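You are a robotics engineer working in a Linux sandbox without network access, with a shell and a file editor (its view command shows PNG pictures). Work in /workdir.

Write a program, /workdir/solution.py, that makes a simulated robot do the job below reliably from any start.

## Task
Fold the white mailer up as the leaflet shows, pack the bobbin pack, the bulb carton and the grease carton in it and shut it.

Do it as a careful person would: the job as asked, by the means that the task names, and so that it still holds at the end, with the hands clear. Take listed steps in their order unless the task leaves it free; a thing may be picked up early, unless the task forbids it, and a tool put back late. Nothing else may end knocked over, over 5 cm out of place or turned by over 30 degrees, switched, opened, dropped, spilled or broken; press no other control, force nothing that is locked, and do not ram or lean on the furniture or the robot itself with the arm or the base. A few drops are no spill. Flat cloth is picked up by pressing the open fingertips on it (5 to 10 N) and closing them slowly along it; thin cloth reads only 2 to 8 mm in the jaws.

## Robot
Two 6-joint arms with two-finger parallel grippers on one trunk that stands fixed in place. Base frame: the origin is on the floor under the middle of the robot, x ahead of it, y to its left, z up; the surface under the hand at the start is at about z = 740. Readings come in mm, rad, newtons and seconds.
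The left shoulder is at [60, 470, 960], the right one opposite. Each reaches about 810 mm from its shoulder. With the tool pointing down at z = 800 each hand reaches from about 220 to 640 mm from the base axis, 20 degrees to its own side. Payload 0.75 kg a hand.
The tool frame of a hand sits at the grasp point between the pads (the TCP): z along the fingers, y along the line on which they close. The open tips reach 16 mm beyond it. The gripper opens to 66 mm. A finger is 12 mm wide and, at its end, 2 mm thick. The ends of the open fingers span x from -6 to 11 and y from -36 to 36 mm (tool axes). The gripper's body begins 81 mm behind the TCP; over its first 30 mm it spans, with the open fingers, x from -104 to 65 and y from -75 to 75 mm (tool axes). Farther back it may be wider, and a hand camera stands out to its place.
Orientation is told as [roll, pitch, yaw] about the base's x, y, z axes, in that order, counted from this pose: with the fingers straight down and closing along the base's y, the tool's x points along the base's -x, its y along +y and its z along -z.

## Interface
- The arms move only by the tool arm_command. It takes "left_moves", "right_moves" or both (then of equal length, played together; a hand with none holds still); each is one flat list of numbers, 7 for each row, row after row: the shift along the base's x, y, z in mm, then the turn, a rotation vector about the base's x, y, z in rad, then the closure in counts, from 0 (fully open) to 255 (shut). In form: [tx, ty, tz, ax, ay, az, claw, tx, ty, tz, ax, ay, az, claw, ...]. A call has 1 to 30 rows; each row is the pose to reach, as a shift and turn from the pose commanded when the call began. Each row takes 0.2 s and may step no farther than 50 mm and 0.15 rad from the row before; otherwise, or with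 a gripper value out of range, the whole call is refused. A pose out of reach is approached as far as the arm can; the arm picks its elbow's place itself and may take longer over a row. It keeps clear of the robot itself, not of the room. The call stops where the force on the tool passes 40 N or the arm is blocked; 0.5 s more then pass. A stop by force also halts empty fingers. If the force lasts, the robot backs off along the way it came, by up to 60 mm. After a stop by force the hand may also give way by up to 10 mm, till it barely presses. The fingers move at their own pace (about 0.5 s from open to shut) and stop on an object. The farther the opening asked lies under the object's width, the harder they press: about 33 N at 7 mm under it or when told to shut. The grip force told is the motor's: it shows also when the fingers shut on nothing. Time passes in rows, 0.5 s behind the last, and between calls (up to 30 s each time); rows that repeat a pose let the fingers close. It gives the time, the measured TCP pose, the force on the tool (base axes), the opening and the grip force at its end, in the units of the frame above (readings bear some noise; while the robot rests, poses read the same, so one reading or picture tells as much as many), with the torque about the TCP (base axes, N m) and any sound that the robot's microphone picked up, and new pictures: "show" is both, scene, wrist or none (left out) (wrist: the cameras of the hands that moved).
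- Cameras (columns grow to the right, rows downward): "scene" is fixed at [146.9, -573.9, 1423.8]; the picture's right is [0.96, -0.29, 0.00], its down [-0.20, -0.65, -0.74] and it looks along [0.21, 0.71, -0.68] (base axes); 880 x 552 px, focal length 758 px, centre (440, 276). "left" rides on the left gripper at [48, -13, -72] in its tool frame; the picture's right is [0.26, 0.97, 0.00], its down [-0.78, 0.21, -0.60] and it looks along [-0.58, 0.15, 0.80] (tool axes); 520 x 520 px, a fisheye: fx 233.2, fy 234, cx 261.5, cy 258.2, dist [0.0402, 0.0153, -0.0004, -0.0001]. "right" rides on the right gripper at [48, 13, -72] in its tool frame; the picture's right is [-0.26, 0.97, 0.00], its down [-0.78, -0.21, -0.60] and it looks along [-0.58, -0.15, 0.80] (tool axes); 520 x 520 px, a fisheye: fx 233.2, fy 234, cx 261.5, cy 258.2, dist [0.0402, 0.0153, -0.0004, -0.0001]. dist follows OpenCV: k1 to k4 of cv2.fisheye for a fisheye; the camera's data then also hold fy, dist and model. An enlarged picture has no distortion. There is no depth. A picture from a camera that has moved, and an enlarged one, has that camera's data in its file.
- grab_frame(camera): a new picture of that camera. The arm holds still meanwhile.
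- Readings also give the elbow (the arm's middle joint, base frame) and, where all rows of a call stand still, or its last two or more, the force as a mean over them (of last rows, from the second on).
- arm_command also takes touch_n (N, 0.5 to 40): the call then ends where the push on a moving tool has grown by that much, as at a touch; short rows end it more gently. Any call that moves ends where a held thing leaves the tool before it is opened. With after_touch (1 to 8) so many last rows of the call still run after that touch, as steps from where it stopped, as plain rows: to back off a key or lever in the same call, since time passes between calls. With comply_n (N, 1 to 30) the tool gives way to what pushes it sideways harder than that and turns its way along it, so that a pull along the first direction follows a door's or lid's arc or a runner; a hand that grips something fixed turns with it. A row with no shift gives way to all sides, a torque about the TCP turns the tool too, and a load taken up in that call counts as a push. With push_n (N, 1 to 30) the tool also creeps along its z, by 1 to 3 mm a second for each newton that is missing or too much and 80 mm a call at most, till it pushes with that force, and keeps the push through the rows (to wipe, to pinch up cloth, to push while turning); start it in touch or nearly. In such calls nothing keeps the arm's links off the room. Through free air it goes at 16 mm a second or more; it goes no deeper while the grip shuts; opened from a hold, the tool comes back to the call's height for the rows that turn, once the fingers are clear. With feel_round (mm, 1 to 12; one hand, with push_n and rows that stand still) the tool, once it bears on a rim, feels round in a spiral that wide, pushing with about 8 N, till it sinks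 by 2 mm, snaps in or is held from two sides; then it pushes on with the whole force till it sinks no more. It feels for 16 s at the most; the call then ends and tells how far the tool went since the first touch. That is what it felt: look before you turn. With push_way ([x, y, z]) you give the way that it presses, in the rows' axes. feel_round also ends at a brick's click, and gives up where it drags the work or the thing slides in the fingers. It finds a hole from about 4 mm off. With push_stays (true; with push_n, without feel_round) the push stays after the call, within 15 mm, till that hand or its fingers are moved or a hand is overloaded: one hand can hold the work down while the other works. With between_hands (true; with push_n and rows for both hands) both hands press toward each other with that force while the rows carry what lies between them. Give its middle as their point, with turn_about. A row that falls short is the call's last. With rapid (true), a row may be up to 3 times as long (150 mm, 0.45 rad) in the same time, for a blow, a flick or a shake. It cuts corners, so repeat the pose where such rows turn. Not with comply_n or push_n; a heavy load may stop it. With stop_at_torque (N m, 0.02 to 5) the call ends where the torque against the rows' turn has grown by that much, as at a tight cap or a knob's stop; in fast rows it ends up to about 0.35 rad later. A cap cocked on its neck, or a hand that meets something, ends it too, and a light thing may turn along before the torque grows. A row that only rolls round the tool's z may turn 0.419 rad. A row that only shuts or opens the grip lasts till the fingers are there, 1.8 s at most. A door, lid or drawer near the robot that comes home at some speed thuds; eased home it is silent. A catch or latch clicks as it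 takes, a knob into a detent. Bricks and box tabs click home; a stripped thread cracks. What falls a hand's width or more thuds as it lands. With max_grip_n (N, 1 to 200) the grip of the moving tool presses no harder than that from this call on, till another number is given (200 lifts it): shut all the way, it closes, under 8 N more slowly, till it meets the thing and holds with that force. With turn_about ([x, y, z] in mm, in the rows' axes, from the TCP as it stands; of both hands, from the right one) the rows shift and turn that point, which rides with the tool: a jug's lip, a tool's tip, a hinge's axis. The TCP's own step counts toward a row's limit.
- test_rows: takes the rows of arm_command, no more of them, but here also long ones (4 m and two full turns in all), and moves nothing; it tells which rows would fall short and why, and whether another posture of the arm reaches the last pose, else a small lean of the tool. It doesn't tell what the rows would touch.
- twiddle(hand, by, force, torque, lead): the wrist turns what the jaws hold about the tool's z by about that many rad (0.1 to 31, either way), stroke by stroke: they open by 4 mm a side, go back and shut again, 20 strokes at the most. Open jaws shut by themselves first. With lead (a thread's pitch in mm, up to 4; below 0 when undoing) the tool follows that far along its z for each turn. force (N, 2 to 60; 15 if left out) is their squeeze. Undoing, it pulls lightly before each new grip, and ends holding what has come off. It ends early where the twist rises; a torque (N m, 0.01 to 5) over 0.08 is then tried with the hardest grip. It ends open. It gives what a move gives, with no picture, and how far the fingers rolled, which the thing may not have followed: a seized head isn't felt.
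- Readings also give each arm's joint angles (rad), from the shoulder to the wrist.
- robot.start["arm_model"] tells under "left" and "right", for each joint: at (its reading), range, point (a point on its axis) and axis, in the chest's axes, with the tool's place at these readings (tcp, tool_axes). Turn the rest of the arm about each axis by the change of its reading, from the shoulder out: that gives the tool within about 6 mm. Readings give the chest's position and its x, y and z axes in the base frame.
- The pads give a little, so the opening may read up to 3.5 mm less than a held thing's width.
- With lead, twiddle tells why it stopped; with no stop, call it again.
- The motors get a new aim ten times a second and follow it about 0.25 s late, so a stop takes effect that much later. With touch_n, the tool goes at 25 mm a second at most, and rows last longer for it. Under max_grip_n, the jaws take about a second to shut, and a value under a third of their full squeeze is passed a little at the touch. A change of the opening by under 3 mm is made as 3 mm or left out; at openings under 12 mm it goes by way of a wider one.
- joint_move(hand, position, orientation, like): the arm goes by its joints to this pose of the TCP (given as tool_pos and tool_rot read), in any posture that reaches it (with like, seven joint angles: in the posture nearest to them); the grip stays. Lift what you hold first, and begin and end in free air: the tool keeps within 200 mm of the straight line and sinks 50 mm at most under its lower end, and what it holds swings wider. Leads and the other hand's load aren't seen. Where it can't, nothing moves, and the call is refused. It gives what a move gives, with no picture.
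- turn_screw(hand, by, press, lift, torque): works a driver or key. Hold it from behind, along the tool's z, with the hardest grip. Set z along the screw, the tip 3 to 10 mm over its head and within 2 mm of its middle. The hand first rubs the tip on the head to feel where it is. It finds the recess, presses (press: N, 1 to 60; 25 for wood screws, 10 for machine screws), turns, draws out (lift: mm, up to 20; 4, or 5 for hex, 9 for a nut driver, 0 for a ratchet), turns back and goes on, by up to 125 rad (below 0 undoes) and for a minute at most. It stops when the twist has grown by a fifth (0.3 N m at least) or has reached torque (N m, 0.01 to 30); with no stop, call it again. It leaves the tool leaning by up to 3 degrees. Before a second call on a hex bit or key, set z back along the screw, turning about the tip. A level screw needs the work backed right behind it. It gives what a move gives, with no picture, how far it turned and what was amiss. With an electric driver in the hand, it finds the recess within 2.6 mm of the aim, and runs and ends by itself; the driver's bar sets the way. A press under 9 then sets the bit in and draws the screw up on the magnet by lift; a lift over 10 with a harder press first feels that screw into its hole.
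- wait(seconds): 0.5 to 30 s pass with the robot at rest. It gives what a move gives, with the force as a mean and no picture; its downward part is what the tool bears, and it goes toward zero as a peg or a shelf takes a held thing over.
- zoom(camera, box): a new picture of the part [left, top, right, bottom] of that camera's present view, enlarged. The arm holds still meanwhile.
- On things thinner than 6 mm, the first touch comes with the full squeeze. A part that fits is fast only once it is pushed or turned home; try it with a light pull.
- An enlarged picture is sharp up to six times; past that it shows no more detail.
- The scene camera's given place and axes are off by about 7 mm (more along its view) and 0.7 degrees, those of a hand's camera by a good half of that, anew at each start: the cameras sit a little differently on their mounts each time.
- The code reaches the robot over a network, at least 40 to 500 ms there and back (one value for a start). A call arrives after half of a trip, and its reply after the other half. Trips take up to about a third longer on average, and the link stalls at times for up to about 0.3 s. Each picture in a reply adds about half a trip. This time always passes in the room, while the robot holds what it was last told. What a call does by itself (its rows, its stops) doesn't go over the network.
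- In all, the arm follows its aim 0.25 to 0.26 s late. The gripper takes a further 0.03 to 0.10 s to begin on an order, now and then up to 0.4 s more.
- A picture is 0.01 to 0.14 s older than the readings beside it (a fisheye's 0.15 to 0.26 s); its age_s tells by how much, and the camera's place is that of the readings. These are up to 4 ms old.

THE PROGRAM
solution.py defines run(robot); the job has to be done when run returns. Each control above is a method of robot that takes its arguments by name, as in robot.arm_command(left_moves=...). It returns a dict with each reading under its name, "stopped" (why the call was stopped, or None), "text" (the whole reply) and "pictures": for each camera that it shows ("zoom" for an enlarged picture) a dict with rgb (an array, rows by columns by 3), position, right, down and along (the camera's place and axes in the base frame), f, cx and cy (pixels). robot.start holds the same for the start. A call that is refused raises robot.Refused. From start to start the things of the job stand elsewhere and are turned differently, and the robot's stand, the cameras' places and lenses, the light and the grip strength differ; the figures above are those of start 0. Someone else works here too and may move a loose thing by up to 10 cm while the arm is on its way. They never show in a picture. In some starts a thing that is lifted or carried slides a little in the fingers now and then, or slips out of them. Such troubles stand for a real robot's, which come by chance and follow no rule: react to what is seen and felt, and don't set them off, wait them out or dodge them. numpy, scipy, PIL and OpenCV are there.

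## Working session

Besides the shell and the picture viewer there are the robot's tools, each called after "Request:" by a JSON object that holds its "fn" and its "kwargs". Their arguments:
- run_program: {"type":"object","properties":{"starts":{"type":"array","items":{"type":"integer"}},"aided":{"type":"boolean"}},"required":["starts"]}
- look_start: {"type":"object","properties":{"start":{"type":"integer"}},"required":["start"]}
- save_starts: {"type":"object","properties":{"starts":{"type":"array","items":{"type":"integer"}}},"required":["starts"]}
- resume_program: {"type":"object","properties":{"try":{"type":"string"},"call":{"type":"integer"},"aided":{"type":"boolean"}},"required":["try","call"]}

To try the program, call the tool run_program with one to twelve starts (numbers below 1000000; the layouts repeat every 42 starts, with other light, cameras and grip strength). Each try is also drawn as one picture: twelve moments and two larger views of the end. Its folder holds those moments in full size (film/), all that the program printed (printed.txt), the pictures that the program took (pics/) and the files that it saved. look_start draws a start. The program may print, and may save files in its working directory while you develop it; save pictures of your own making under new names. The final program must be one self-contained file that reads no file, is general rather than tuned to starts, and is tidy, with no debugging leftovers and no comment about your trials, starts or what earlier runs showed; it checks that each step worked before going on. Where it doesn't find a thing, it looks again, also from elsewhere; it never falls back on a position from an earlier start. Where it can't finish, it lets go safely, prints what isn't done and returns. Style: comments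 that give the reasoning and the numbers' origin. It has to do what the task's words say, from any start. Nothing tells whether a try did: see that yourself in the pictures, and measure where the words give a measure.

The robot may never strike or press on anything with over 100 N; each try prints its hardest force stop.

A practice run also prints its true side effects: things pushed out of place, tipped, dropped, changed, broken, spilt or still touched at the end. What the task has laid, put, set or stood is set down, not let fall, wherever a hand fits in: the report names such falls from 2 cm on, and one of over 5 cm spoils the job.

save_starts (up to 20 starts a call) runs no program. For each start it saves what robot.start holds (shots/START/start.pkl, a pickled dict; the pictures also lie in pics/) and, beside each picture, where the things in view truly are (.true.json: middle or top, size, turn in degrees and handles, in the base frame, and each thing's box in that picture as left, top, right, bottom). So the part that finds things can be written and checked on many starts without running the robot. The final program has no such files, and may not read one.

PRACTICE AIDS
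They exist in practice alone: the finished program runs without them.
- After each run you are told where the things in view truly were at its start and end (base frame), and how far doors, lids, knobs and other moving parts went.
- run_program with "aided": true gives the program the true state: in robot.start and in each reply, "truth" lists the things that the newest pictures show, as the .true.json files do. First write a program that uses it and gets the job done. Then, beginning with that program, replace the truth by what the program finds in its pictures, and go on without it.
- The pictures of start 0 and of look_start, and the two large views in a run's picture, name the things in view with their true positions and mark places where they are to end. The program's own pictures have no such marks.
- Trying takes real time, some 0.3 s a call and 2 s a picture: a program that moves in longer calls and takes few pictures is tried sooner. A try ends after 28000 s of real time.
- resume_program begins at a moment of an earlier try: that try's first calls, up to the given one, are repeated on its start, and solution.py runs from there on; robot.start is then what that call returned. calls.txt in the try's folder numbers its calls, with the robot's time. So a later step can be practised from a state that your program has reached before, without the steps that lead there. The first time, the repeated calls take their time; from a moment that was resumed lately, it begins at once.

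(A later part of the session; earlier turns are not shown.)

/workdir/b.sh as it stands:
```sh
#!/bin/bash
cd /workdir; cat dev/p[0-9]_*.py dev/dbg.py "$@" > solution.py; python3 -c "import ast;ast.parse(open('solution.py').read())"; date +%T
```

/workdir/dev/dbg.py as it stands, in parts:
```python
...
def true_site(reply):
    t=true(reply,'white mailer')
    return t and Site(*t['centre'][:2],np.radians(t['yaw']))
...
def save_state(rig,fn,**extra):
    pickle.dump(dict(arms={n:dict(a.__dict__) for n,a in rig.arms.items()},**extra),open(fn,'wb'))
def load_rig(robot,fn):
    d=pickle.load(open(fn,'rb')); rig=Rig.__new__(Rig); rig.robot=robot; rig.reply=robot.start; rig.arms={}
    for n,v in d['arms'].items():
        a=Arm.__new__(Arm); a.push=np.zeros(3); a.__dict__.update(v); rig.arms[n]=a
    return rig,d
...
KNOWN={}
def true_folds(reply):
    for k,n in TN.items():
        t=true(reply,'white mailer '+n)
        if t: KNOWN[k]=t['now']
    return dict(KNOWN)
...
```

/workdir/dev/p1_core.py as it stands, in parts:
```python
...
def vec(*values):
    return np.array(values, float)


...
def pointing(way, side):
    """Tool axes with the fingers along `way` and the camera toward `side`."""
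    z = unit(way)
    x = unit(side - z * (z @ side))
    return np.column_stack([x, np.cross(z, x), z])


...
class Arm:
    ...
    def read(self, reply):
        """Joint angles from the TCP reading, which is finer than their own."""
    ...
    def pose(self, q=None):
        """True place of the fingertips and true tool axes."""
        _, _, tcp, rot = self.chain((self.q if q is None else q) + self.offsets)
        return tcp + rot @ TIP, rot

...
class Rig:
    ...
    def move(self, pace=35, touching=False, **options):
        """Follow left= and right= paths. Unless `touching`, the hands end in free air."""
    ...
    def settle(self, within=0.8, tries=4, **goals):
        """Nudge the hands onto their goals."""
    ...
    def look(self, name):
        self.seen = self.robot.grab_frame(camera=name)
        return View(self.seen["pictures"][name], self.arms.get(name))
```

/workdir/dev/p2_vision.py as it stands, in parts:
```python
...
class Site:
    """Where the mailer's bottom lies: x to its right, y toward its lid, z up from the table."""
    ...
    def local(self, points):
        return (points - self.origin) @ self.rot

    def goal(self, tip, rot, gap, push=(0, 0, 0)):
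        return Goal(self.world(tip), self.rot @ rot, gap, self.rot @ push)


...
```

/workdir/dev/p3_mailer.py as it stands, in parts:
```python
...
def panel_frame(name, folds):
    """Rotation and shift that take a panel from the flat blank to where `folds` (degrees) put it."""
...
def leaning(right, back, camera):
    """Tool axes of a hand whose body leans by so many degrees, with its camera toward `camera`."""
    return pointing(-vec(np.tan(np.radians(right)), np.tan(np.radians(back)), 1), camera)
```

```bash
cd /workdir && cat dev/e9.py; echo ------; cat dev/e5.py; echo ------; cat tmp/clear.py; echo -----; cat tmp/lib.py tmp/mosaic.py; ls start0/pics shots/39 shots/39/pics
```

```text
def run(robot):
    rig,d=load_rig(robot,'/workdir/dev/st39.pkl'); site=Site(320.3,114.2,np.radians(-89.8)); off=0
    for s,w,h in ((-1,'left','right'),(1,'right','left')):
        W,H=rig.arms[w],rig.arms[h]
        def rep(tag):
            f=true_folds(rig.reply); print('  ',tag,(site.local(W.pose()[0])+off)*(s,1,1),W.force,[round(f.get(k,0)) for k in keys],rig.reply['stopped'] or '')
        def hold(x,y,lean):
            RH=leaning(-s*lean,0,s*X); p=site.local(H.pose()[0])
            rig.move(**{h:[site.goal([*p[:2],70],RH,66),site.goal([-s*x,y,70],RH,66),site.goal([-s*x,y,12],RH,66)]})
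            rig.move(**{h:[site.goal([-s*x,y,3],RH,66),site.goal([-s*x,y,3],RH,66,-18*Z)]},pace=4,touching=True)
        rig.move(**{h:site.goal([-s*120,50,100],leaning(-s*20,0,s*X),66)})
        rig.move(**{w:site.goal([s*150,0,100],leaning(0,0,-Y),20)})
        for lean,F,y,edge,hinge,yh,keys in ((8,6 if s<0 else 12,75,129.3,80,60,[('back ear',s)]),(15,12 if s<0 else 6,172,115.7,72.3,110,[('wing',s)]),(22,6 if s<0 else 12,-72,129.3,80,-10,[('front ear',s)]),(10,10 if s<0 else 5,0,193.4,140,0,[('outer',s),('top',s),('inner',s)])):
            if s>0 and y==172: lean=15; y=160
            print(w,'lean',lean,'F',F,keys[-1])
            RR=leaning(s*lean,-12 if (s>0 and y>100) else 0,-Y if y>-50 else Y*1.0+s*X*0); gap=40 if lean<12 else 24; off=RR[:,1]*np.sign(RR[0,1])*s*gap/2
            if y<-50: RR=leaning(s*lean,0,-Y); off=RR[:,1]*np.sign(RR[0,1])*s*gap/2
            G=lambda x,z,f=(0,0,0): site.goal(vec(s*x,y,z)-off,RR,gap,vec(*f)*(s,1,1))
            try:
                rig.move(**{w:G(edge+10,80)})
                hold(55,yh,32 if yh>100 else 25); rig.look(w); site=true_site(rig.seen) or site
                rig.move(**{w:G(edge+7,12)}); rig.settle(**{w:G(edge+6,5)}); rig.move(**{w:[G(edge+5,0),G(edge+5,0,-2*Z)]},pace=3,touching=True)
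                rig.move(**{w:[G(edge,0,-1*Z),G(edge,0,-F*X-Z)]},pace=3,touching=True); rep('in')
                def at(a):
                    a=np.radians(a); r=edge-hinge; return G(hinge+r*np.cos(a),r*np.sin(a),-F*vec(np.cos(a),0,np.sin(a)))
                rig.move(**{w:[at(a) for a in range(0,21,4)]},pace=8,touching=True); rep(20)
                rig.move(**{w:[at(a) for a in range(25,56,5)]},pace=8,touching=True); rep(55)
                rig.move(**{w:[G(edge,50),G(edge+10,80)]}); rep('free')
            except Unfinished as e: print(e)
------
def run(robot):
    rig=Rig(robot); site=true_site(robot.start); M=[]
    park={'left':(vec(300,380,950),pointing(-Z,-X),66),'right':(vec(300,-330,950),pointing(-Z,-X),66)}
    for name,s in(('left',1),('right',-1)):
        o=HANDS[1-HANDS.index(name)]; rig.move(**{o:park[o]})
        for (dx,dy,z),lean,roll in [((0,90,120),(0,0),0),((-20,110,90),(.35,0),50),((30,110,90),(-.35,0.0),110),((0,60,80),(0,.2),60),((30,130,90),(-.2,-.3),-30),((0,120,110),(.3,-.25),-70)]:
            p=vec(site.origin[0]+dx,s*dy+site.origin[1]-(40 if s<0 else 60),TABLE+z)
            g=(p,pointing(vec(lean[0],-s*(lean[1]+(.2 if s<0 else 0)),-1),about(Z,-s*roll)@-X),66)
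            rig.move(**{name:g}); v=rig.look(name); m=match_blank(v,site)
            print(name,rig.arms[name].pose()[0]-p,rig.arms[name].q,m and len(m[1]))
            if m: M.append((0,m))
    (site,),rms=calibrate(rig.arms,[site],M)
    print(site.values,np.degrees(site.values[2]),rms)
    for a in rig.arms.values(): print(np.degrees(a.offsets),a.mount[:3],np.degrees(a.mount[3:]))
    rig.move(right=(site.world([200,0,120]),pointing(-Z,-X),0))
    rig.move(left=(site.world([-40,0,80]),pointing(-Z,-X),0))
    rig.look('left');rig.look('right')
    save_state(rig,'st.pkl',site=site.values)
    pickle.dump([(m[0].arm.name,m[0].q,m[0].picture,m[1:]) for _,m in M],open('views.pkl','wb'))
------
from lib import *
from scipy.spatial import cKDTree
def boxpts(lo,hi,st=6):
    ax=[np.linspace(l,h,max(2,int((h-l)/st)+1)) for l,h in zip(lo,hi)]
    G=np.stack(np.meshgrid(*ax,indexing='ij'),-1); m=np.zeros(G.shape[:3],bool); m[[0,-1]]=1; m[:,[0,-1]]=1; m[:,:,[0,-1]]=1
    return G[m]
def finger():
    P=[]
    for b in np.arange(0,93,3.):
        x0=-5.2-.37*b if b<=70 else (-31 if b<76 else -21); x1=5.2+.16*b if b<54 else (25 if b<76 else 15)
        y0=.09*min(b,75); y1=min(1.5+.43*b,26)
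        for x in np.linspace(x0,x1,max(2,int((x1-x0)/6)+1)): P+=[(x,y0,-b),(x,y1,-b)]
        for y in np.linspace(y0,y1,int((y1-y0)/6)+2)[1:-1]: P+=[(x0,y,-b),(x1,y,-b)]
    return np.array(P)
F=finger()
BODY={'rail':boxpts((-40,-78,-120),(25,78,-90),8),'eye':boxpts((25,-25,-112),(65,25,-88),8),'d405':boxpts((-118,-27,-160),(-60,27,-110),9),
      'brk':boxpts((-60,-20,-150),(-30,20,-122),10),'motor':boxpts((-32,-34,-240),(32,34,-120),12)}
def hand(gap):
    parts={'f+':F+(0,gap/2,0),'f-':F*(1,-1,1)-(0,gap/2,0),**BODY}
    return np.vstack(list(parts.values())),np.concatenate([[k]*len(v) for k,v in parts.items()])
_H={}
def handpts(g):
    k=round(g[2]); 
    if k not in _H: _H[k]=hand(k)
    P,L=_H[k]; return P@g[1].T+g[0],L,-P[:,2]
def poly_dist(p,poly):
    a=np.array(poly,float); b=np.roll(a,-1,0); d=b-a; r=p[:,None]-a; t=np.clip((r*d).sum(2)/np.maximum((d*d).sum(1),1e-9),0,1)
    dist=np.sqrt(((r-t[...,None]*d)**2).sum(2).min(1))
    cr=((a[:,1]>p[:,1:2])!=(b[:,1]>p[:,1:2]))&(r[...,0]<d[:,0]*r[...,1]/np.where(d[:,1]==0,1e-9,d[:,1]))
    return np.where(cr.sum(1)%2,0,dist)
def panel_dist(P,name,folds):
    R,t=panel_frame(name,folds); p=(P-t)@R; o=np.array(PANELS[name][3]); dz=np.maximum(np.abs(p[:,2]-1.5)-1.5,0)
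    out=np.full(len(P),60.); m=(dz<60)&(p[:,:2]>o.min(0)-60).all(1)&(p[:,:2]<o.max(0)+60).all(1)
    if m.any(): out[m]=np.hypot(poly_dist(p[m,:2],o),dz[m])
    return out
def joints(name,site,g):
    """analytic reach, q4,q5,q6"""
    tip,R=site.goal(*g)[:2]; w=tip-R@TIP-200*R[:,2]; sh=vec(60,470 if name=='left' else -470,960); d=w-sh; D=np.linalg.norm(d)
    h=unit(vec(d[0],d[1],0)); el=np.arctan2(d[2],np.hypot(*d[:2])); c=np.clip((D*D+300**2-305.9**2)/(2*D*300),-1,1); e=el-np.arccos(c)
    f=h*np.cos(e)+Z*np.sin(e); y=np.cross(Z,h); x=np.cross(y,f); M=np.c_[x,y,f].T@R
    q5=np.arccos(np.clip(M[2,2],-1,1)); q4=np.arctan2(M[1,2],M[0,2]); q6=np.arctan2(M[2,1],-M[2,0])
    return D,q4,q5,q6,w,w-300*f
def report(name,site,g,folds,other=None,skip=(),near=14,cartons=True):
    P,L,b=handpts(g); out=[]
    need=np.clip(.13*b-1,0,14)
    for n in PANELS:
        if n in skip: m=(L!='f+')&(L!='f-')
        else: m=b>near
        d=panel_dist(P[m],n,folds); k=(d-need[m]).argmin(); out.append((d[k]-need[m][k],f"{L[m][k]}@{b[m][k]:.0f}-{n}:{d[k]:.0f}"))
    m=b>60; z=P[m,2]-(np.where(P[m,0]>130,28,0) if cartons else 0); k=z.argmin(); out.append((z[k]-10,f"{L[m][k]}-table:{z[k]:.0f}"))
    W=site.world(P); d=np.hypot(np.maximum(W[:,0]-181,0),np.maximum(W[:,2]-838,0))+np.minimum(0,np.maximum(W[:,0]-181,W[:,2]-838)); k=d.argmin(); out.append((d[k]-14,f"{L[k]}-slab:{d[k]:.0f}"))
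    D,q4,q5,q6,w,e=joints(name,site,g)
    out.append(((585-D)/2,f"reach:{D:.0f}")); out.append((min(q5-.4,2.05-q5)*60,f"q5:{q5:.2f}")); out.append(((2.85-abs(q6))*60,f"q6:{q6:.2f}")); out.append(((2.3-abs(q4))*60,f"q4:{q4:.2f}"))
    if other is not None:
        d=cKDTree(handpts(other)[0]).query(P[::2])[0].min(); out.append(((d-40)/2,f"other:{d:.0f}"))
    out.sort(key=lambda t:t[0]); return out
def show(tag,*a,**k):
    o=report(*a,**k); print(tag,f"{o[0][0]:.0f}",' | '.join(s for v,s in o[:4] if v<12).replace("'",""))
if __name__=='__main__':
    st=Fake(39).start; site=Site(320,115,-np.pi/2)
    for n in HANDS:
        a=Arm(n,st); g=(vec(10,20,30),leaning(20,-10,unit(vec(1,-1,0))),20); print(a.angles(*site.goal(*g)[:2],a.q).round(2).tolist(),np.round(joints(n,site,g)[:4],2).tolist())
-----
import sys,glob,json,pickle
sys.path.insert(0,'/workdir/tmp')
src=''.join(open(f).read() for f in sorted(glob.glob('/workdir/dev/p[0-9]_*.py')))+open('/workdir/dev/dbg.py').read()
exec(compile(src,'lib','exec'))
from mosaic import mosaic
from cam import load as loadpic
class Fake:
    def __init__(s,n): s.start=pickle.load(open(f'/workdir/shots/{n}/start.pkl','rb'))
def dots(im,uv,col,sc=1,r=1):
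    for u in uv:
        if np.isfinite(u).all() and np.abs(u).max()<5000: cv2.circle(im,(int((u[0]+.5)*sc*16-8),int((u[1]+.5)*sc*16-8)),r*16,col,-1,cv2.LINE_AA,4)
def big(v,sc=3): return cv2.resize(v.picture['rgb'][:,:,::-1],None,fx=sc,fy=sc,interpolation=cv2.INTER_CUBIC)
import sys,cv2,numpy as np
def mosaic(files,cols,w,out,labels=None):
    ims=[]
    for i,f in enumerate(files):
        im=cv2.imread(f) if isinstance(f,str) else f
        h=int(im.shape[0]*w/im.shape[1])
        im=cv2.resize(im,(w,h),interpolation=cv2.INTER_AREA if w<im.shape[1] else cv2.INTER_CUBIC)
        if labels: cv2.putText(im,str(labels[i]),(5,18),0,0.55,(0,255,255),2)
        ims.append(im)
    H=max(i.shape[0] for i in ims)
    ims=[np.pad(i,((0,H-i.shape[0]),(0,0),(0,0))) for i in ims]
    while len(ims)%cols: ims.append(np.zeros_like(ims[0]))
    cv2.imwrite(out,np.vstack([np.hstack(ims[i:i+cols]) for i in range(0,len(ims),cols)]))
if __name__=='__main__':
    mosaic(sys.argv[4:],int(sys.argv[2]),int(sys.argv[3]),sys.argv[1],[f.split('/')[-1] for f in sys.argv[4:]])
shots/39:
pics
start.pkl

shots/39/pics:
000_left.json
000_left.png
000_left.true.json
000_right.json
000_right.png
000_right.true.json
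000_scene.json
000_scene.png
000_scene.true.json

start0/pics:
000_left.json
000_left.png
000_right.json
000_right.png
000_scene.json
000_scene.png
```

View /workdir/start0/pics/000_scene.png

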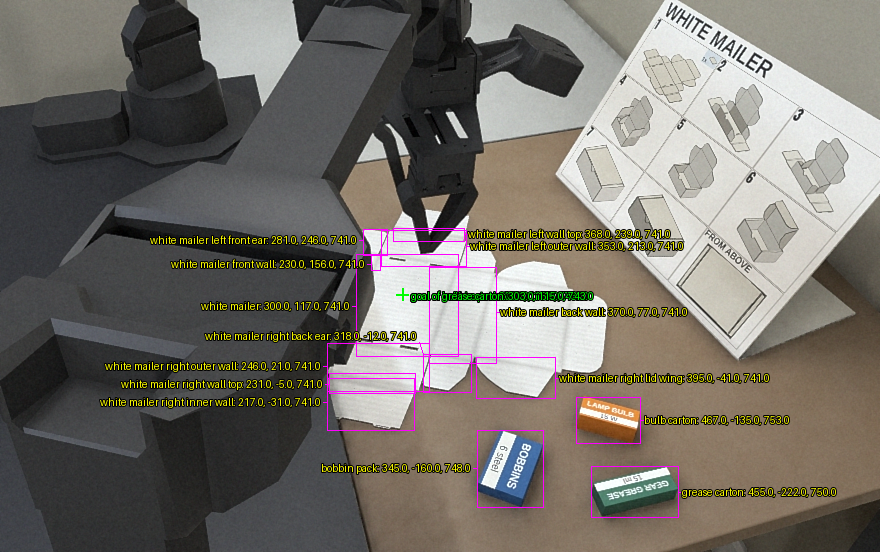

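```bash
cd /workdir && cat > dev/e10.py <<'E'
def run(robot):
    rig,d=load_rig(robot,'/workdir/dev/st39.pkl'); site=Site(320.3,114.2,np.radians(-89.8))
    for s,w,h in ((-1,'left','right'),(1,'right','left')):
        W,H=rig.arms[w],rig.arms[h]
        def rep(tag):
            f=true_folds(rig.reply); p=site.local(W.pose()[0])+out*W.width/2
            print('  ',tag,p*(s,1,1),W.width,rig.reply[w+'_grasp_force'],[round(f.get(k,0)) for k in keys],rig.reply['stopped'] or '')
        def hold(x,y,lean):
            RH=leaning(-s*lean,0,s*X); p=site.local(H.pose()[0])
            rig.move(**{h:[site.goal([*p[:2],70],RH,66),site.goal([-s*x,y,70],RH,66),site.goal([-s*x,y,12],RH,66)]})
            rig.move(**{h:[site.goal([-s*x,y,3],RH,66),site.goal([-s*x,y,3],RH,66,-18*Z)]},pace=4,touching=True)
        rig.move(**{h:site.goal([-s*120,50,100],leaning(-s*20,0,s*X),66)})
        rig.move(**{w:site.goal([s*150,0,100],leaning(0,0,-Y),66)})
        for F,y,edge,hinge,yh,keys in ((4,165,115.7,72.3,120,[('wing',s)]),(2,75,129.3,80,60,[('back ear',s)]),(7,-72,129.3,80,-10,[('front ear',s)])):
            if s>0 and y>100: continue
            print(w,'F',F,keys[-1])
            RR=leaning(s*8,0,-Y); out=RR[:,1]*np.sign(RR[0,1])*s
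            G=lambda x,z,g,claw,f=(0,0,0): site.goal(vec(s*x,y,z)-out*g/2,RR,claw,vec(*f)*(s,1,1))
            try:
                rig.move(**{w:G(edge+10,80,66,66)})
                hold(55,yh,32 if yh>100 else 25); rig.look(w); site=true_site(rig.seen) or site
                rig.move(**{w:G(edge+8,12,66,66)}); rig.settle(**{w:G(edge+8,5,66,66)}); rig.move(**{w:[G(edge+8,0,66,66),G(edge+8,0,66,66,-2*Z)]},pace=3,touching=True); rep('down')
                rig.move(**{w:[G(edge+8,0,66,0,-2*Z)]*3},touching=True,max_grip_n=F); rep('in')
                def at(a):
                    a=np.radians(a); r=edge-hinge; return G(hinge+r*np.cos(a),r*np.sin(a),50,0)
                for a0,a1 in ((0,10),(10,25),(25,50)):
                    rig.move(**{w:[at(a) for a in np.linspace(a0,a1,6)]},pace=8,touching=True); rep(a1)
                rig.move(**{w:[G(hinge+4,32,0,0)]*3},pace=5,touching=True); rep('pinch')
                rig.move(**{w:[G(hinge+4,32,0,66),G(edge,80,66,66)]},max_grip_n=200); rep('free')
            except Unfinished as e: print(e)
E
./b.sh dev/e10.py
```

```text
23:48:48
```

Request:
{"fn": "resume_program", "kwargs": {"try": "011_start39", "call": 30, "aided": true}}

```text
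start 39: the program ran to its end; ended at 194 s after 82 calls; force stops 1, the hardest at 40 N; side effects: parcel is still touched; picture: runs/023_start39/film.png
truly, at the start (base frame, mm): white mailer middle [320.0, 115.0, 741.0], turned -90.0 degrees; bobbin pack middle [511.0, -94.0, 748.0], turned -104.0 degrees; white mailer inside top [324.0, 115.0, 743.0], turned -90.0 degrees; bulb carton middle [423.0, -125.0, 753.0], turned 169.0 degrees; grease carton middle [324.0, -195.0, 750.0], turned -52.0 degrees; white mailer left back ear middle [399.0, 219.0, 741.0], turned to 0.0 degrees (shut 90.0, open 0.0); white mailer back wall middle [400.0, 115.0, 741.0], turned to -0.0 degrees (shut 90.0, open 0.0); white mailer left outer wall middle [319.0, 225.0, 741.0], turned to -0.0 degrees (shut 90.0, open 0.0); white mailer left lid wing middle [480.0, 207.0, 741.0], turned to 0.0 degrees (shut 90.0, open 0.0); white mailer left wall top middle [319.0, 255.0, 741.0], turned to 0.0 degrees (shut 90.0, open 0.0); white mailer lid middle [479.0, 115.0, 741.0], turned to -0.0 degrees (shut 90.0, open 0.0); white mailer left inner wall middle [319.0, 284.0, 741.0], turned to 0.0 degrees (shut 90.0, open 0.0); white mailer left front ear middle [240.0, 218.0, 741.0], turned to -0.0 degrees (shut 90.0, open 0.0); white mailer front wall middle [239.0, 115.0, 741.0], turned to -0.0 degrees (shut 90.0, open 0.0); white mailer right back ear middle [399.0, 12.0, 741.0], turned to 0.0 degrees (shut 90.0, open 0.0); white mailer right lid wing middle [480.0, 24.0, 741.0], turned to 0.0 degrees (shut 90.0, open 0.0)
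truly, at the end (base frame, mm): white mailer middle [317.0, 90.0, 741.0], turned -88.0 degrees; bobbin pack middle [511.0, -94.0, 748.0], turned -104.0 degrees; bulb carton middle [423.0, -125.0, 753.0], turned 169.0 degrees; grease carton middle [324.0, -195.0, 750.0], turned -52.0 degrees; white mailer left outer wall middle [313.0, 200.0, 742.0], turned to 0.0 degrees (shut 90.0, open 0.0); white mailer left wall top middle [312.0, 230.0, 742.0], turned to -0.0 degrees (shut 90.0, open 0.0); white mailer left front ear middle [235.0, 189.0, 751.0], turned to 23.6 degrees (shut 90.0, open 0.0); white mailer right front ear middle [242.0, -14.0, 751.0], turned to 24.6 degrees (shut 90.0, open 0.0); white mailer front wall middle [237.0, 88.0, 741.0], turned to -0.0 degrees (shut 90.0, open 0.0); white mailer left back ear middle [393.0, 195.0, 751.0], turned to 23.5 degrees (shut 90.0, open 0.0); white mailer left inner wall middle [311.0, 259.0, 742.0], turned to -0.0 degrees (shut 90.0, open 0.0); white mailer back wall middle [398.0, 93.0, 741.0], turned to 0.0 degrees (shut 90.0, open 0.0); white mailer right outer wall middle [321.0, -20.0, 742.0], turned to 0.0 degrees (shut 90.0, open 0.0); white mailer right wall top middle [322.0, -49.0, 742.0], turned to -0.0 degrees (shut 90.0, open 0.0); white mailer right inner wall middle [323.0, -79.0, 742.0], turned to -0.0 degrees (shut 90.0, open 0.0); white mailer left lid wing middle [475.0, 184.0, 752.0], turned to 33.2 degrees (shut 90.0, open 0.0)
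truly, parts that move: white mailer left back ear turns from 90 (shut) to 0 (open) degrees: 0 at the start, 0 to 53.3 on the way, 23.5 at the end; white mailer back wall turns from 90 (shut) to 0 (open) degrees: -0 at the start, -0.1 to -0 on the way, 0 at the end; white mailer left outer wall turns from 90 (shut) to 0 (open) degrees: -0 at the start, -0 to 1 on the way, 0 at the end; white mailer left lid wing turns from 90 (shut) to 0 (open) degrees: 0 at the start, 0 to 67.1 on the way, 33.2 at the end; white mailer left wall top turns from 90 (shut) to 0 (open) degrees: 0 at the start, 0 to 0 on the way, -0 at the end; white mailer lid turns from 90 (shut) to 0 (open) degrees: -0 at the start, -0 to 0.1 on the way, 0 at the end; white mailer left inner wall turns from 90 (shut) to 0 (open) degrees: 0 at the start, 0 to 0 on the way, -0 at the end; white mailer left front ear turns from 90 (shut) to 0 (open) degrees: -0 at the start, -0 to 52.2 on the way, 23.6 at the end
left F 4 ('wing', -1)
   down [123.5 165.6   0.5] 65.9 0.1 [0] 
   in [115.2 172.8   1.5] 25.0 2.3 [0] 
   10 [114.3 173.    8. ] 18.2 2.5 [9] 
   25 [110.3 173.7  18.9] 7.7 3.1 [24] 
   50 [ 86.8 173.5  40.8] 0.0 1.2 [67] 
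   pinch [ 86.6 173.8  40.7] 0.0 2.1 [67] 
   free [117.  165.2  79.1] 65.9 0.2 [33] 
left F 2 ('back ear', -1)
   down [138.   73.1  -0.7] 65.9 0.0 [0] 
   in [129.5  74.1  -0.8] 33.6 1.0 [0] 
   10 [128.8  74.4   6.4] 30.4 1.7 [9] 
   25 [125.5  74.4  18. ] 30.4 2.8 [23] 
   50 [109.3  75.4  39. ] 30.1 2.1 [53] 
   pinch [111.9  81.3  33.6] 24.3 5.7 [44] 
   free [130.1  75.5  81.4] 65.6 0.1 [24] 
left F 7 ('front ear', -1)
   down [136.8 -73.7  -1. ] 65.3 0.1 [0] 
   in [130.2 -73.8  -1.3] 29.4 4.6 [0] 
   10 [129.1 -74.8   4.6] 24.0 4.2 [7] 
   25 [126.2 -74.9  17. ] 24.0 4.4 [22] 
   50 [110.7 -74.7  37.9] 24.0 4.9 [52] 
   pinch [116.9 -75.2  24.6] 26.2 9.0 [31] 
   free [129.4 -72.7  79.5] 65.9 0.1 [24] 
right F 2 ('back ear', 1)
   down [135.9  76.5   4.3] 65.9 0.1 [0] 
   in [103.1  77.1   6.8] 0.0 0.1 [0] 
   10 [104.3  76.1  11.5] 0.0 0.0 [0] 
   25 [101.6  75.5  22.5] 0.0 0.1 [0] 
   50 [87.2 75.9 44. ] 0.0 0.0 [0] 
   pinch [83.4 76.1 36.3] 0.0 0.1 [0] 
   free [128.2  76.4  79.5] 65.9 0.1 [0] 
right F 7 ('front ear', 1)
   down [137.  -72.9  -0. ] 65.9 0.0 [0] 
   in [126.3 -72.1  -0.5] 23.0 6.6 [0] 
   10 [126.  -72.4   0.5] 20.8 5.5 [2] 
   25 [124.5 -72.1  11.3] 18.9 4.9 [14] 
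   50 [112.1 -71.9  33.4] 19.5 7.9 [43] 
   pinch [107.8 -71.5  38.2] 30.4 0.2 [48] stopped in row 4 (right hand): the force on the tool passed its limit at 40 N (the readings are from after the stop); the commanded pose is now the measured one
   free [134.4 -70.7  79. ] 65.6 0.2 [25]
```

```bash
cd /workdir && cat > dev/e11.py <<'E'
class Job:
    def __init__(s,robot,fn):
        s.rig,s.d=load_rig(robot,fn); s.robot=robot; s.site=Site(*s.d['site']); s.keys=[]
    def see(s,h='left'):
        s.rig.look(h); t=true_site(s.rig.seen)
        if t is None: s.rig.look('scene'); t=true_site(s.rig.seen)
        s.site=t or s.site; true_folds(s.rig.seen)
    def rep(s,tag,w,side=0):
        W=s.rig.arms[w]; r=s.rig.reply; f=true_folds(r); t=true_site(r)
        print(' ',tag,s.site.local(W.pose()[0])+side*W.width/2,'g',W.width,r[w+'_grasp_force'],[round(f.get(k,0)) for k in s.keys],t and s.site.local(t.origin)[:2],(r['stopped'] or '')[:50])
    def go(s,h,*goals,**k): return s.rig.move(**{h:[s.site.goal(*g) for g in goals]},**k)
    def at(s,h): return s.site.local(s.rig.arms[h].pose()[0])
    def hold(s,h,x,y,lean,F=22,up=70,back=0):
        sg=1 if h=='right' else -1; R=leaning(sg*lean,back,-sg*X); p=s.at(h)
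        s.go(h,([*p[:2],max(up,p[2])],R,66),([x,y,up],R,66),([x,y,12],R,66))
        s.go(h,([x,y,3],R,66),([x,y,3],R,66,-F*Z),pace=4,touching=True)
    def lift(s,w,o,out,r,cam,top=55):
        R=pointing(-Z-np.tan(np.radians(8))*out,cam); side=R[:,1]*np.sign(R[:,1]@out)
        G=lambda rad,a,g,f=(0,0,0),dz=0:(o+rad*(np.cos(np.radians(a))*out+np.sin(np.radians(a))*Z)+dz*Z-side*g/2,R,g,vec(*f))
        s.go(w,G(r+6,0,60,dz=70),G(r+6,0,60,dz=10)); s.rig.settle(**{w:s.site.goal(*G(r+6,0,60,dz=6))})
        s.go(w,G(r+6,0,60),G(r+6,0,60,-6*Z),pace=3,touching=True); s.rep('down',w,side)
        s.go(w,G(r+6,0,60,-Z),G(r-5,0,38,-Z),G(r-5,0,38,-Z),touching=True); s.rep('in',w,side)
        s.go(w,*[G(r-5,a,38) for a in np.linspace(0,top,12)],pace=8,touching=True); s.rep('top',w,side)
        s.go(w,G(r+12,top-10,38),G(r+8,5,38)); s.rep('off',w,side)
        return G,side
def run(robot):
    J=Job(robot,'/workdir/dev/st39.pkl'); J.keys=[('wing',-1),'back','lid']; J.see()
    J.go('right',([120,50,100],leaning(20,0,-X),66)); J.go('left',([-150,60,100],leaning(0,0,-Y),60))
    J.hold('right',50,120,32); J.see()
    G,side=J.lift('left',vec(-72.3,168,0),-X,43.4,-Y)
    J.go('left',*[G(41,a,38,dz=-d) for a,d in ((22,11),(30,12),(45,14),(60,17),(75,20),(90,22))],pace=6,touching=True); J.rep('90',"left",side)
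    R=leaning(0,0,-Y); p=vec(-72.3,168,20)
    J.go('left',(p,R,0),(p,R,0),pace=6,touching=True,max_grip_n=6); J.rep('pinch','left')
    J.go('left',(p,R,0),(p,R,0),pace=6,touching=True,max_grip_n=200); J.rep('pinch','left')
    p0=J.at('right'); J.go('right',(p0+12*Z,leaning(32,0,-X),66)); J.hold('right',45,-25,28,up=20)
    for a in range(15,176,15):
        f={'back':a,'lid':-a*.75}; Rm,t=panel_frame('lid',f)
        J.go('left',(Rm@p+t,Rm@R,0),pace=8,touching=True,show='wrist'); J.rep(f'{a}','left'); 
        if np.linalg.norm(J.at('left')-Rm@p-t)>12: break
    J.rig.look('scene')
    J.go('left',(Rm@p+t,Rm@R,50),(Rm@p+t+30*Z-50*X,Rm@R,50)); J.see(); J.rep('free','left'); print(KNOWN['back'],KNOWN['lid'])
    save_state(J.rig,'st.pkl',site=J.site.values)
E
./b.sh dev/e11.py
```

```text
23:52:41
```

Request:
{"fn": "resume_program", "kwargs": {"try": "011_start39", "call": 30, "aided": true}}

```text
start 39: the program ran to its end; ended at 96 s after 33 calls; force stops 0; side effects: parcel is still touched; parcel front is still touched; picture: runs/024_start39/film.png
truly, at the start (base frame, mm): white mailer middle [320.0, 115.0, 741.0], turned -90.0 degrees; bobbin pack middle [511.0, -94.0, 748.0], turned -104.0 degrees; white mailer inside top [324.0, 115.0, 743.0], turned -90.0 degrees; bulb carton middle [423.0, -125.0, 753.0], turned 169.0 degrees; grease carton middle [324.0, -195.0, 750.0], turned -52.0 degrees; white mailer left back ear middle [399.0, 219.0, 741.0], turned to 0.0 degrees (shut 90.0, open 0.0); white mailer back wall middle [400.0, 115.0, 741.0], turned to -0.0 degrees (shut 90.0, open 0.0); white mailer left outer wall middle [319.0, 225.0, 741.0], turned to -0.0 degrees (shut 90.0, open 0.0); white mailer left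 lid wing middle [480.0, 207.0, 741.0], turned to 0.0 degrees (shut 90.0, open 0.0); white mailer left wall top middle [319.0, 255.0, 741.0], turned to 0.0 degrees (shut 90.0, open 0.0); white mailer lid middle [479.0, 115.0, 741.0], turned to -0.0 degrees (shut 90.0, open 0.0); white mailer left inner wall middle [319.0, 284.0, 741.0], turned to 0.0 degrees (shut 90.0, open 0.0); white mailer left front ear middle [240.0, 218.0, 741.0], turned to -0.0 degrees (shut 90.0, open 0.0); white mailer front wall middle [239.0, 115.0, 741.0], turned to -0.0 degrees (shut 90.0, open 0.0); white mailer right back ear middle [399.0, 12.0, 741.0], turned to 0.0 degrees (shut 90.0, open 0.0); white mailer right lid wing middle [480.0, 24.0, 741.0], turned to 0.0 degrees (shut 90.0, open 0.0)
truly, at the end (base frame, mm): white mailer middle [318.0, 111.0, 741.0], turned -90.0 degrees; bobbin pack middle [511.0, -94.0, 748.0], turned -104.0 degrees; white mailer inside top [322.0, 111.0, 743.0], turned -90.0 degrees; bulb carton middle [423.0, -125.0, 753.0], turned 169.0 degrees; grease carton middle [324.0, -195.0, 750.0], turned -52.0 degrees; white mailer right outer wall middle [318.0, 1.0, 741.0], turned to 0.0 degrees (shut 90.0, open 0.0); white mailer right front ear middle [239.0, 8.0, 741.0], turned to 0.0 degrees (shut 90.0, open 0.0); white mailer front wall middle [238.0, 111.0, 741.0], turned to 0.0 degrees (shut 90.0, open 0.0); white mailer right wall top middle [318.0, -29.0, 742.0], turned to -0.0 degrees (shut 90.0, open 0.0); white mailer right back ear middle [397.0, 8.0, 742.0], turned to 0.2 degrees (shut 90.0, open 0.0); white mailer left wall top middle [318.0, 251.0, 742.0], turned to -0.0 degrees (shut 90.0, open 0.0); white mailer left outer wall middle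 [318.0, 221.0, 742.0], turned to 0.0 degrees (shut 90.0, open 0.0); white mailer right inner wall middle [318.0, -58.0, 742.0], turned to -0.0 degrees (shut 90.0, open 0.0); white mailer back wall middle [399.0, 111.0, 741.0], turned to 0.0 degrees (shut 90.0, open 0.0); white mailer left inner wall middle [318.0, 280.0, 742.0], turned to -0.0 degrees (shut 90.0, open 0.0); white mailer left back ear middle [397.0, 215.0, 742.0], turned to 0.0 degrees (shut 90.0, open 0.0)
truly, parts that move: white mailer left back ear turns from 90 (shut) to 0 (open) degrees: 0 at the start, 0 to 0 on the way, 0 at the end; white mailer back wall turns from 90 (shut) to 0 (open) degrees: -0 at the start, -0 to -0 on the way, 0 at the end; white mailer left outer wall turns from 90 (shut) to 0 (open) degrees: -0 at the start, -0 to -0 on the way, 0 at the end; white mailer left lid wing turns from 90 (shut) to 0 (open) degrees: 0 at the start, 0 to 0.2 on the way, 0.2 at the end; white mailer left wall top turns from 90 (shut) to 0 (open) degrees: 0 at the start, 0 to 0 on the way, -0 at the end; white mailer lid turns from 90 (shut) to 0 (open) degrees: -0 at the start, -0 to 0.1 on the way, -0 at the end; white mailer left inner wall turns from 90 (shut) to 0 (open) degrees: 0 at the start, 0 to 0 on the way, -0 at the end; white mailer left front ear turns from 90 (shut) to 0 (open) degrees: -0 at the start, -0 to -0 on the way, 0 at the end
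  down [-120.9  168.3   -1. ] g 59.8 0.0 [0, 0, 0] [0. 0.] 
  in [-116.8  169.7   -1.3] g 38.1 0.9 [0, 0, 0] [0. 0.] 
  top [-95.2 166.4  27.3] g 37.8 0.0 [0, 0, 0] [0. 0.] 
  off [-122.9  169.5    4.8] g 37.8 0.0 [0, 0, 0] [0. 0.] 
  90 [-72.1 165.7  19.1] g 37.8 0.1 [0, 0, 0] [0. 0.] 
  pinch [-72.7 166.5  19.3] g 13.8 0.0 [0, 0, 0] [0. 0.] 
  pinch [-72.3 166.9  19.3] g 0.0 26.3 [0, 0, 0] [0. 0.] 
  15 [-73.4 163.5  34.2] g 0.0 25.9 [0, 0, 0] [ 4. -2.] 
  30 [-72.5 155.8  51.2] g 0.0 25.5 [0, 0, 0] [ 4. -2.] 
  45 [-72.3 145.4  66.6] g 0.0 25.9 [0, 0, 0] [ 4. -2.] 
  60 [-72.7 132.5  78.7] g 0.0 25.6 [0, 0, 0] [ 4. -2.] 
  75 [-71.7 116.9  87.8] g 0.0 25.9 [0, 0, 0] [ 4. -2.] 
  90 [-73.  102.   92.4] g 0.0 25.8 [0, 0, 0] [ 4. -2.] 
  105 [-72.   84.3  94.4] g 0.0 26.0 [0, 0, 0] [ 4. -2.] 
  120 [-72.   69.3  93.4] g 0.0 25.9 [0, 0, 0] [ 4. -2.] 
  135 [-72.2  54.1  87.6] g 0.0 25.7 [0, 0, 0] [ 4. -2.] 
  150 [-71.9  41.8  78.8] g 0.0 25.8 [0, 0, 0] [ 4. -2.] 
  165 [-72.4  34.4  68.2] g 0.0 25.8 [0, 0, 0] [ 4. -2.] 
  free [-125.8   36.5   97.3] g 50.2 0.2 [0, 0, 0] [0. 0.] 
0.0 -0.0
```

```bash
cd /workdir && python3 - <<'E'
s=open('dev/e11.py').read()
a=s.index("    def lift(s,"); b=s.index("def run(robot)")
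new='''    def lift(s,w,o,out,r,cam,top=55,F=4):
        R=pointing(-Z-np.tan(np.radians(9))*out,cam); side=R[:,1]*np.sign(R[:,1]@out)
        G=lambda rad,a,g,f=(0,0,0),dz=0,claw=None:(o+rad*(np.cos(np.radians(a))*out+np.sin(np.radians(a))*Z)+dz*Z-side*g/2,R,g if claw is None else claw,vec(*f))
        s.go(w,G(r+6,0,66,dz=70),G(r+6,0,66,dz=10)); s.rig.settle(**{w:s.site.goal(*G(r+6,0,66,dz=6))})
        s.go(w,G(r+6,0,66),G(r+6,0,66,-6*Z),G(r+6,0,66,-6*Z),pace=3,touching=True); s.rep('down',w,side)
        s.go(w,*[G(r+6,0,66,-2*Z,claw=0)]*3,touching=True,max_grip_n=F); s.rep('in',w,side)
        s.go(w,*[G(r,a,54,claw=0) for a in (0,1,3,6,*np.linspace(10,top,8))],pace=8,touching=True); s.rep('top',w,side)
        s.go(w,G(r,top,54,claw=66),G(r,top,54,claw=66),G(r+8,top-20,50),G(r+8,5,40),max_grip_n=200); s.rep('off',w,side)
        return G,side
'''
open('dev/job.py','w').write(s[:a]+new)
open('dev/e11.py','w').write(s[b:].replace("G(41,a,38","G(41,a,40").replace("range(15,176,15)","range(25,176,25)"))
E
./b.sh dev/job.py dev/e11.py
```

```text
23:54:25
```

Request:
{"fn": "resume_program", "kwargs": {"try": "011_start39", "call": 30, "aided": true}}

```text
start 39: the program ran to its end; ended at 97 s after 31 calls; force stops 0; side effects: parcel is still touched; parcel front is still touched; picture: runs/025_start39/film.png
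truly, at the start (base frame, mm): white mailer middle [320.0, 115.0, 741.0], turned -90.0 degrees; bobbin pack middle [511.0, -94.0, 748.0], turned -104.0 degrees; white mailer inside top [324.0, 115.0, 743.0], turned -90.0 degrees; bulb carton middle [423.0, -125.0, 753.0], turned 169.0 degrees; grease carton middle [324.0, -195.0, 750.0], turned -52.0 degrees; white mailer left back ear middle [399.0, 219.0, 741.0], turned to 0.0 degrees (shut 90.0, open 0.0); white mailer back wall middle [400.0, 115.0, 741.0], turned to -0.0 degrees (shut 90.0, open 0.0); white mailer left outer wall middle [319.0, 225.0, 741.0], turned to -0.0 degrees (shut 90.0, open 0.0); white mailer left lid wing middle [480.0, 207.0, 741.0], turned to 0.0 degrees (shut 90.0, open 0.0); white mailer left wall top middle [319.0, 255.0, 741.0], turned to 0.0 degrees (shut 90.0, open 0.0); white mailer lid middle [479.0, 115.0, 741.0], turned to -0.0 degrees (shut 90.0, open 0.0); white mailer left inner wall middle [319.0, 284.0, 741.0], turned to 0.0 degrees (shut 90.0, open 0.0); white mailer left front ear middle [240.0, 218.0, 741.0], turned to -0.0 degrees (shut 90.0, open 0.0); white mailer front wall middle [239.0, 115.0, 741.0], turned to -0.0 degrees (shut 90.0, open 0.0); white mailer right back ear middle [399.0, 12.0, 741.0], turned to 0.0 degrees (shut 90.0, open 0.0); white mailer right lid wing middle [480.0, 24.0, 741.0], turned to 0.0 degrees (shut 90.0, open 0.0)
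truly, at the end (base frame, mm): white mailer middle [322.0, 99.0, 741.0], turned -87.0 degrees; bobbin pack middle [511.0, -94.0, 748.0], turned -104.0 degrees; white mailer inside top [326.0, 99.0, 743.0], turned -87.0 degrees; bulb carton middle [423.0, -125.0, 753.0], turned 169.0 degrees; grease carton middle [324.0, -195.0, 750.0], turned -52.0 degrees; white mailer front wall middle [242.0, 94.0, 741.0], turned to -0.1 degrees (shut 90.0, open 0.0); white mailer right front ear middle [249.0, -9.0, 741.0], turned to 0.1 degrees (shut 90.0, open 0.0); white mailer right outer wall middle [328.0, -11.0, 742.0], turned to 0.0 degrees (shut 90.0, open 0.0); white mailer left wall top middle [314.0, 238.0, 742.0], turned to 0.0 degrees (shut 90.0, open 0.0); white mailer right wall top middle [330.0, -41.0, 742.0], turned to -0.0 degrees (shut 90.0, open 0.0); white mailer left outer wall middle [315.0, 208.0, 742.0], turned to 0.0 degrees (shut 90.0, open 0.0); white mailer left inner wall middle [312.0, 267.0, 742.0], turned to 0.0 degrees (shut 90.0, open 0.0); white mailer left back ear middle [394.0, 206.0, 748.0], turned to 0.2 degrees (shut 90.0, open 0.0); white mailer left lid wing middle [447.0, 192.0, 804.0], turned to 45.4 degrees (shut 90.0, open 0.0); white mailer back wall middle [402.0, 103.0, 748.0], turned to 14.0 degrees (shut 90.0, open 0.0); white mailer right back ear middle [406.0, 0.0, 748.0], turned to 0.2 degrees (shut 90.0, open 0.0)
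truly, parts that move: white mailer left back ear turns from 90 (shut) to 0 (open) degrees: 0 at the start, 0 to 0.2 on the way, 0.2 at the end; white mailer back wall turns from 90 (shut) to 0 (open) degrees: -0 at the start, -0 to 41.4 on the way, 14 at the end; white mailer left outer wall turns from 90 (shut) to 0 (open) degrees: -0 at the start, -0 to 0.1 on the way, 0 at the end; white mailer left lid wing turns from 90 (shut) to 0 (open) degrees: 0 at the start, 0 to 80.9 on the way, 45.4 at the end; white mailer left wall top turns from 90 (shut) to 0 (open) degrees: 0 at the start, 0 to 0 on the way, 0 at the end; white mailer lid turns from 90 (shut) to 0 (open) degrees: -0 at the start, -0 to 77.8 on the way, 77.8 at the end; white mailer left inner wall turns from 90 (shut) to 0 (open) degrees: 0 at the start, 0 to 0 on the way, 0 at the end; white mailer left front ear turns from 90 (shut) to 0 (open) degrees: -0 at the start, -0 to 0.1 on the way, 0.1 at the end
  down [-122.   166.9   -1.2] g 65.9 0.1 [0, 0, 0] [0. 0.] 
  in [-117.   167.8   -1.2] g 42.6 0.6 [0, 0, 0] [0. 0.] 
  top [-70.2 166.9  39.8] g 0.0 0.0 [10, 0, 0] [-1.  0.] 
  off [-124.6  169.6    6.2] g 40.3 0.0 [10, 0, 0] [-1.  0.] 
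  90 [-104.1  180.3   16.5] g 41.9 5.1 [29, 0, 0] [-4.  6.] 
  pinch [-87.3 175.9  20.1] g 30.7 3.1 [34, 0, 0] [-4.  7.] 
  pinch [-92.7 178.6  22.2] g 9.9 32.9 [42, 0, 0] [-4.  8.] 
  25 [-68.2 160.3  48.3] g 3.2 32.4 [74, 5, 3] [19.  5.] 
  50 [-67.6 142.9  70.7] g 2.6 33.6 [78, 16, 6] [18.  4.] 
  75 [-69.5 120.5  89.7] g 2.2 32.5 [79, 29, 8] [17.  3.] 
  100 [-68.8  96.8 101.2] g 1.9 32.9 [80, 39, 11] [17.  2.] 
  125 [-66.8  71.2 100.6] g 1.9 33.0 [81, 41, 28] [16.  2.] 
  150 [-65.8  47.7  84.3] g 1.9 33.2 [80, 37, 56] [16.  2.] 
  175 [-67.2  36.1  65.5] g 1.9 33.2 [78, 32, 78] [16.  2.] 
  free [-136.9   36.6   89.4] g 49.9 0.1 [45, 14, 78] [0. 0.] 
14.0 77.5
```

View /workdir/runs/025_start39/film.png

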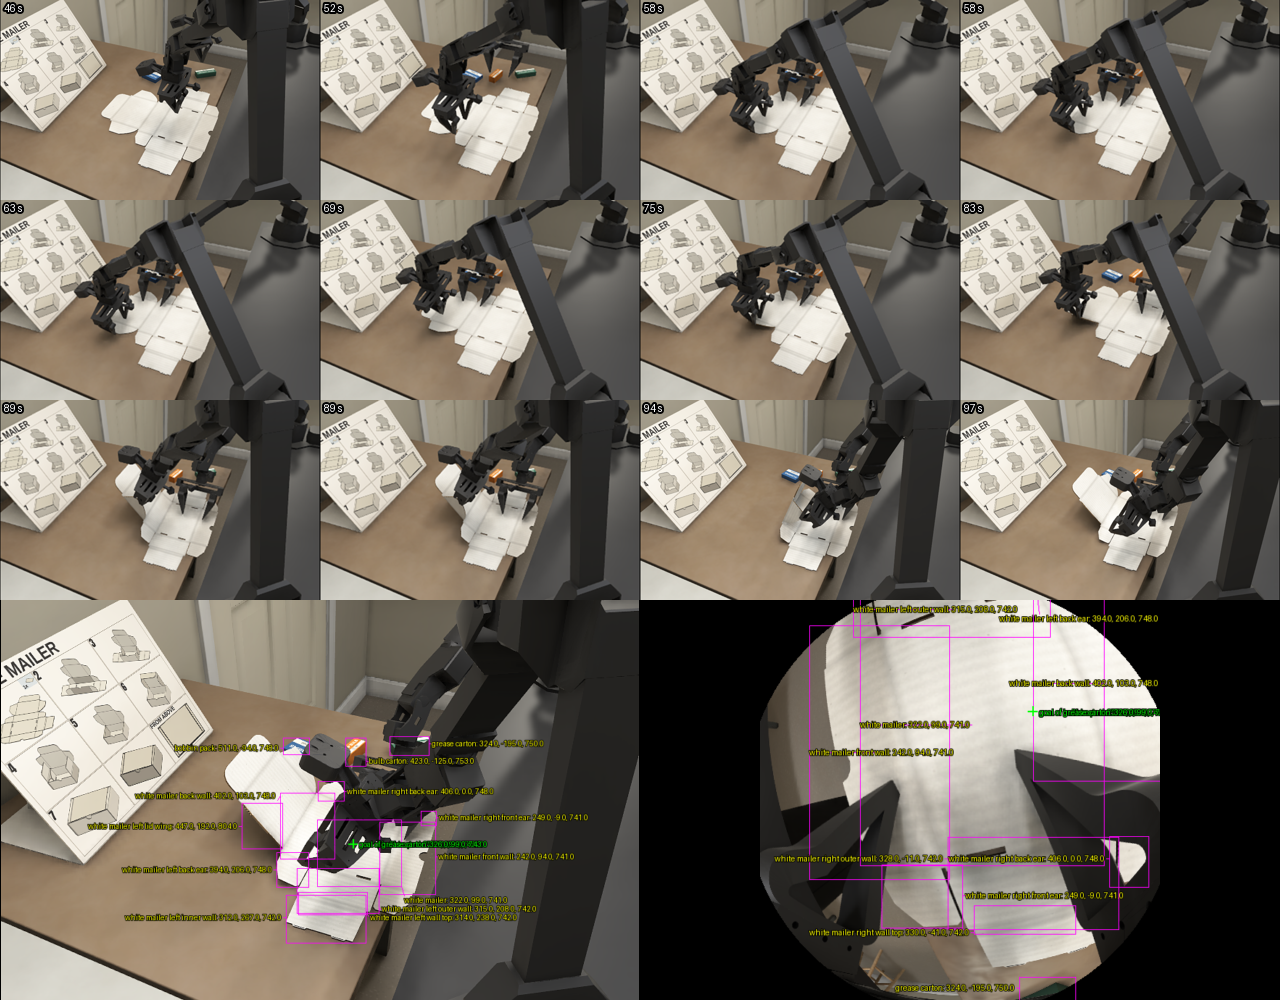

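```bash
cd /workdir && python3 - <<'E'
s=open('dev/job.py').read()
s=s.replace("""        s.go(w,*[G(r+6,0,66,-2*Z,claw=0)]*3,touching=True,max_grip_n=F); s.rep('in',w,side)
""","""        s.go(w,G(r+6,0,66,-2*Z),touching=True)
        for _ in range(2): s.go(w,*[G(r+6,0,66,-2*Z,claw=0)]*2,touching=True,max_grip_n=F); s.rep('in',w,side)
""")
open('dev/job.py','w').write(s)
E
cat > dev/e11.py <<'E'
def run(robot):
    J=Job(robot,'/workdir/dev/st39.pkl'); J.keys=[('wing',-1),'back','lid']; J.see()
    J.go('right',([120,50,100],leaning(20,0,-X),66)); J.go('left',([-150,60,100],leaning(0,0,-Y),60))
    J.hold('right',50,120,32); J.see()
    G,side=J.lift('left',vec(-72.3,168,0),-X,43.4,-Y,top=65)
    J.go('left',*[G(42,a,40,dz=-d) for a,d in ((25,13),(35,13),(45,13),(60,14),(75,17),(90,22))],pace=6,touching=True); J.rep('90',"left",side)
    J.see(); R=leaning(0,0,-Y); p=vec(-72.3,168,18)
    J.go('left',(p,R,20),(p,R,0),(p,R,0),pace=6,touching=True); J.rep('pinch','left')
    J.see(); save_state(J.rig,'st.pkl',site=J.site.values)
    p0=J.at('right'); J.go('right',(p0+12*Z,leaning(32,0,-X),66)); J.hold('right',45,-25,28,up=20)
    for b,l in ((10,0),(20,0),(20,-10),(30,-20),(40,-30),(50,-40),(70,-60)):
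        f={'back':b,'lid':l}; Rm,t=panel_frame('lid',f)
        J.go('left',(Rm@p+t,Rm@R,0),pace=8,touching=True); J.rep(f'{b} {l} {Rm@p+t}','left'); 
    J.rig.look('scene')
E
./b.sh dev/job.py dev/e11.py
```

```text
23:58:31
```

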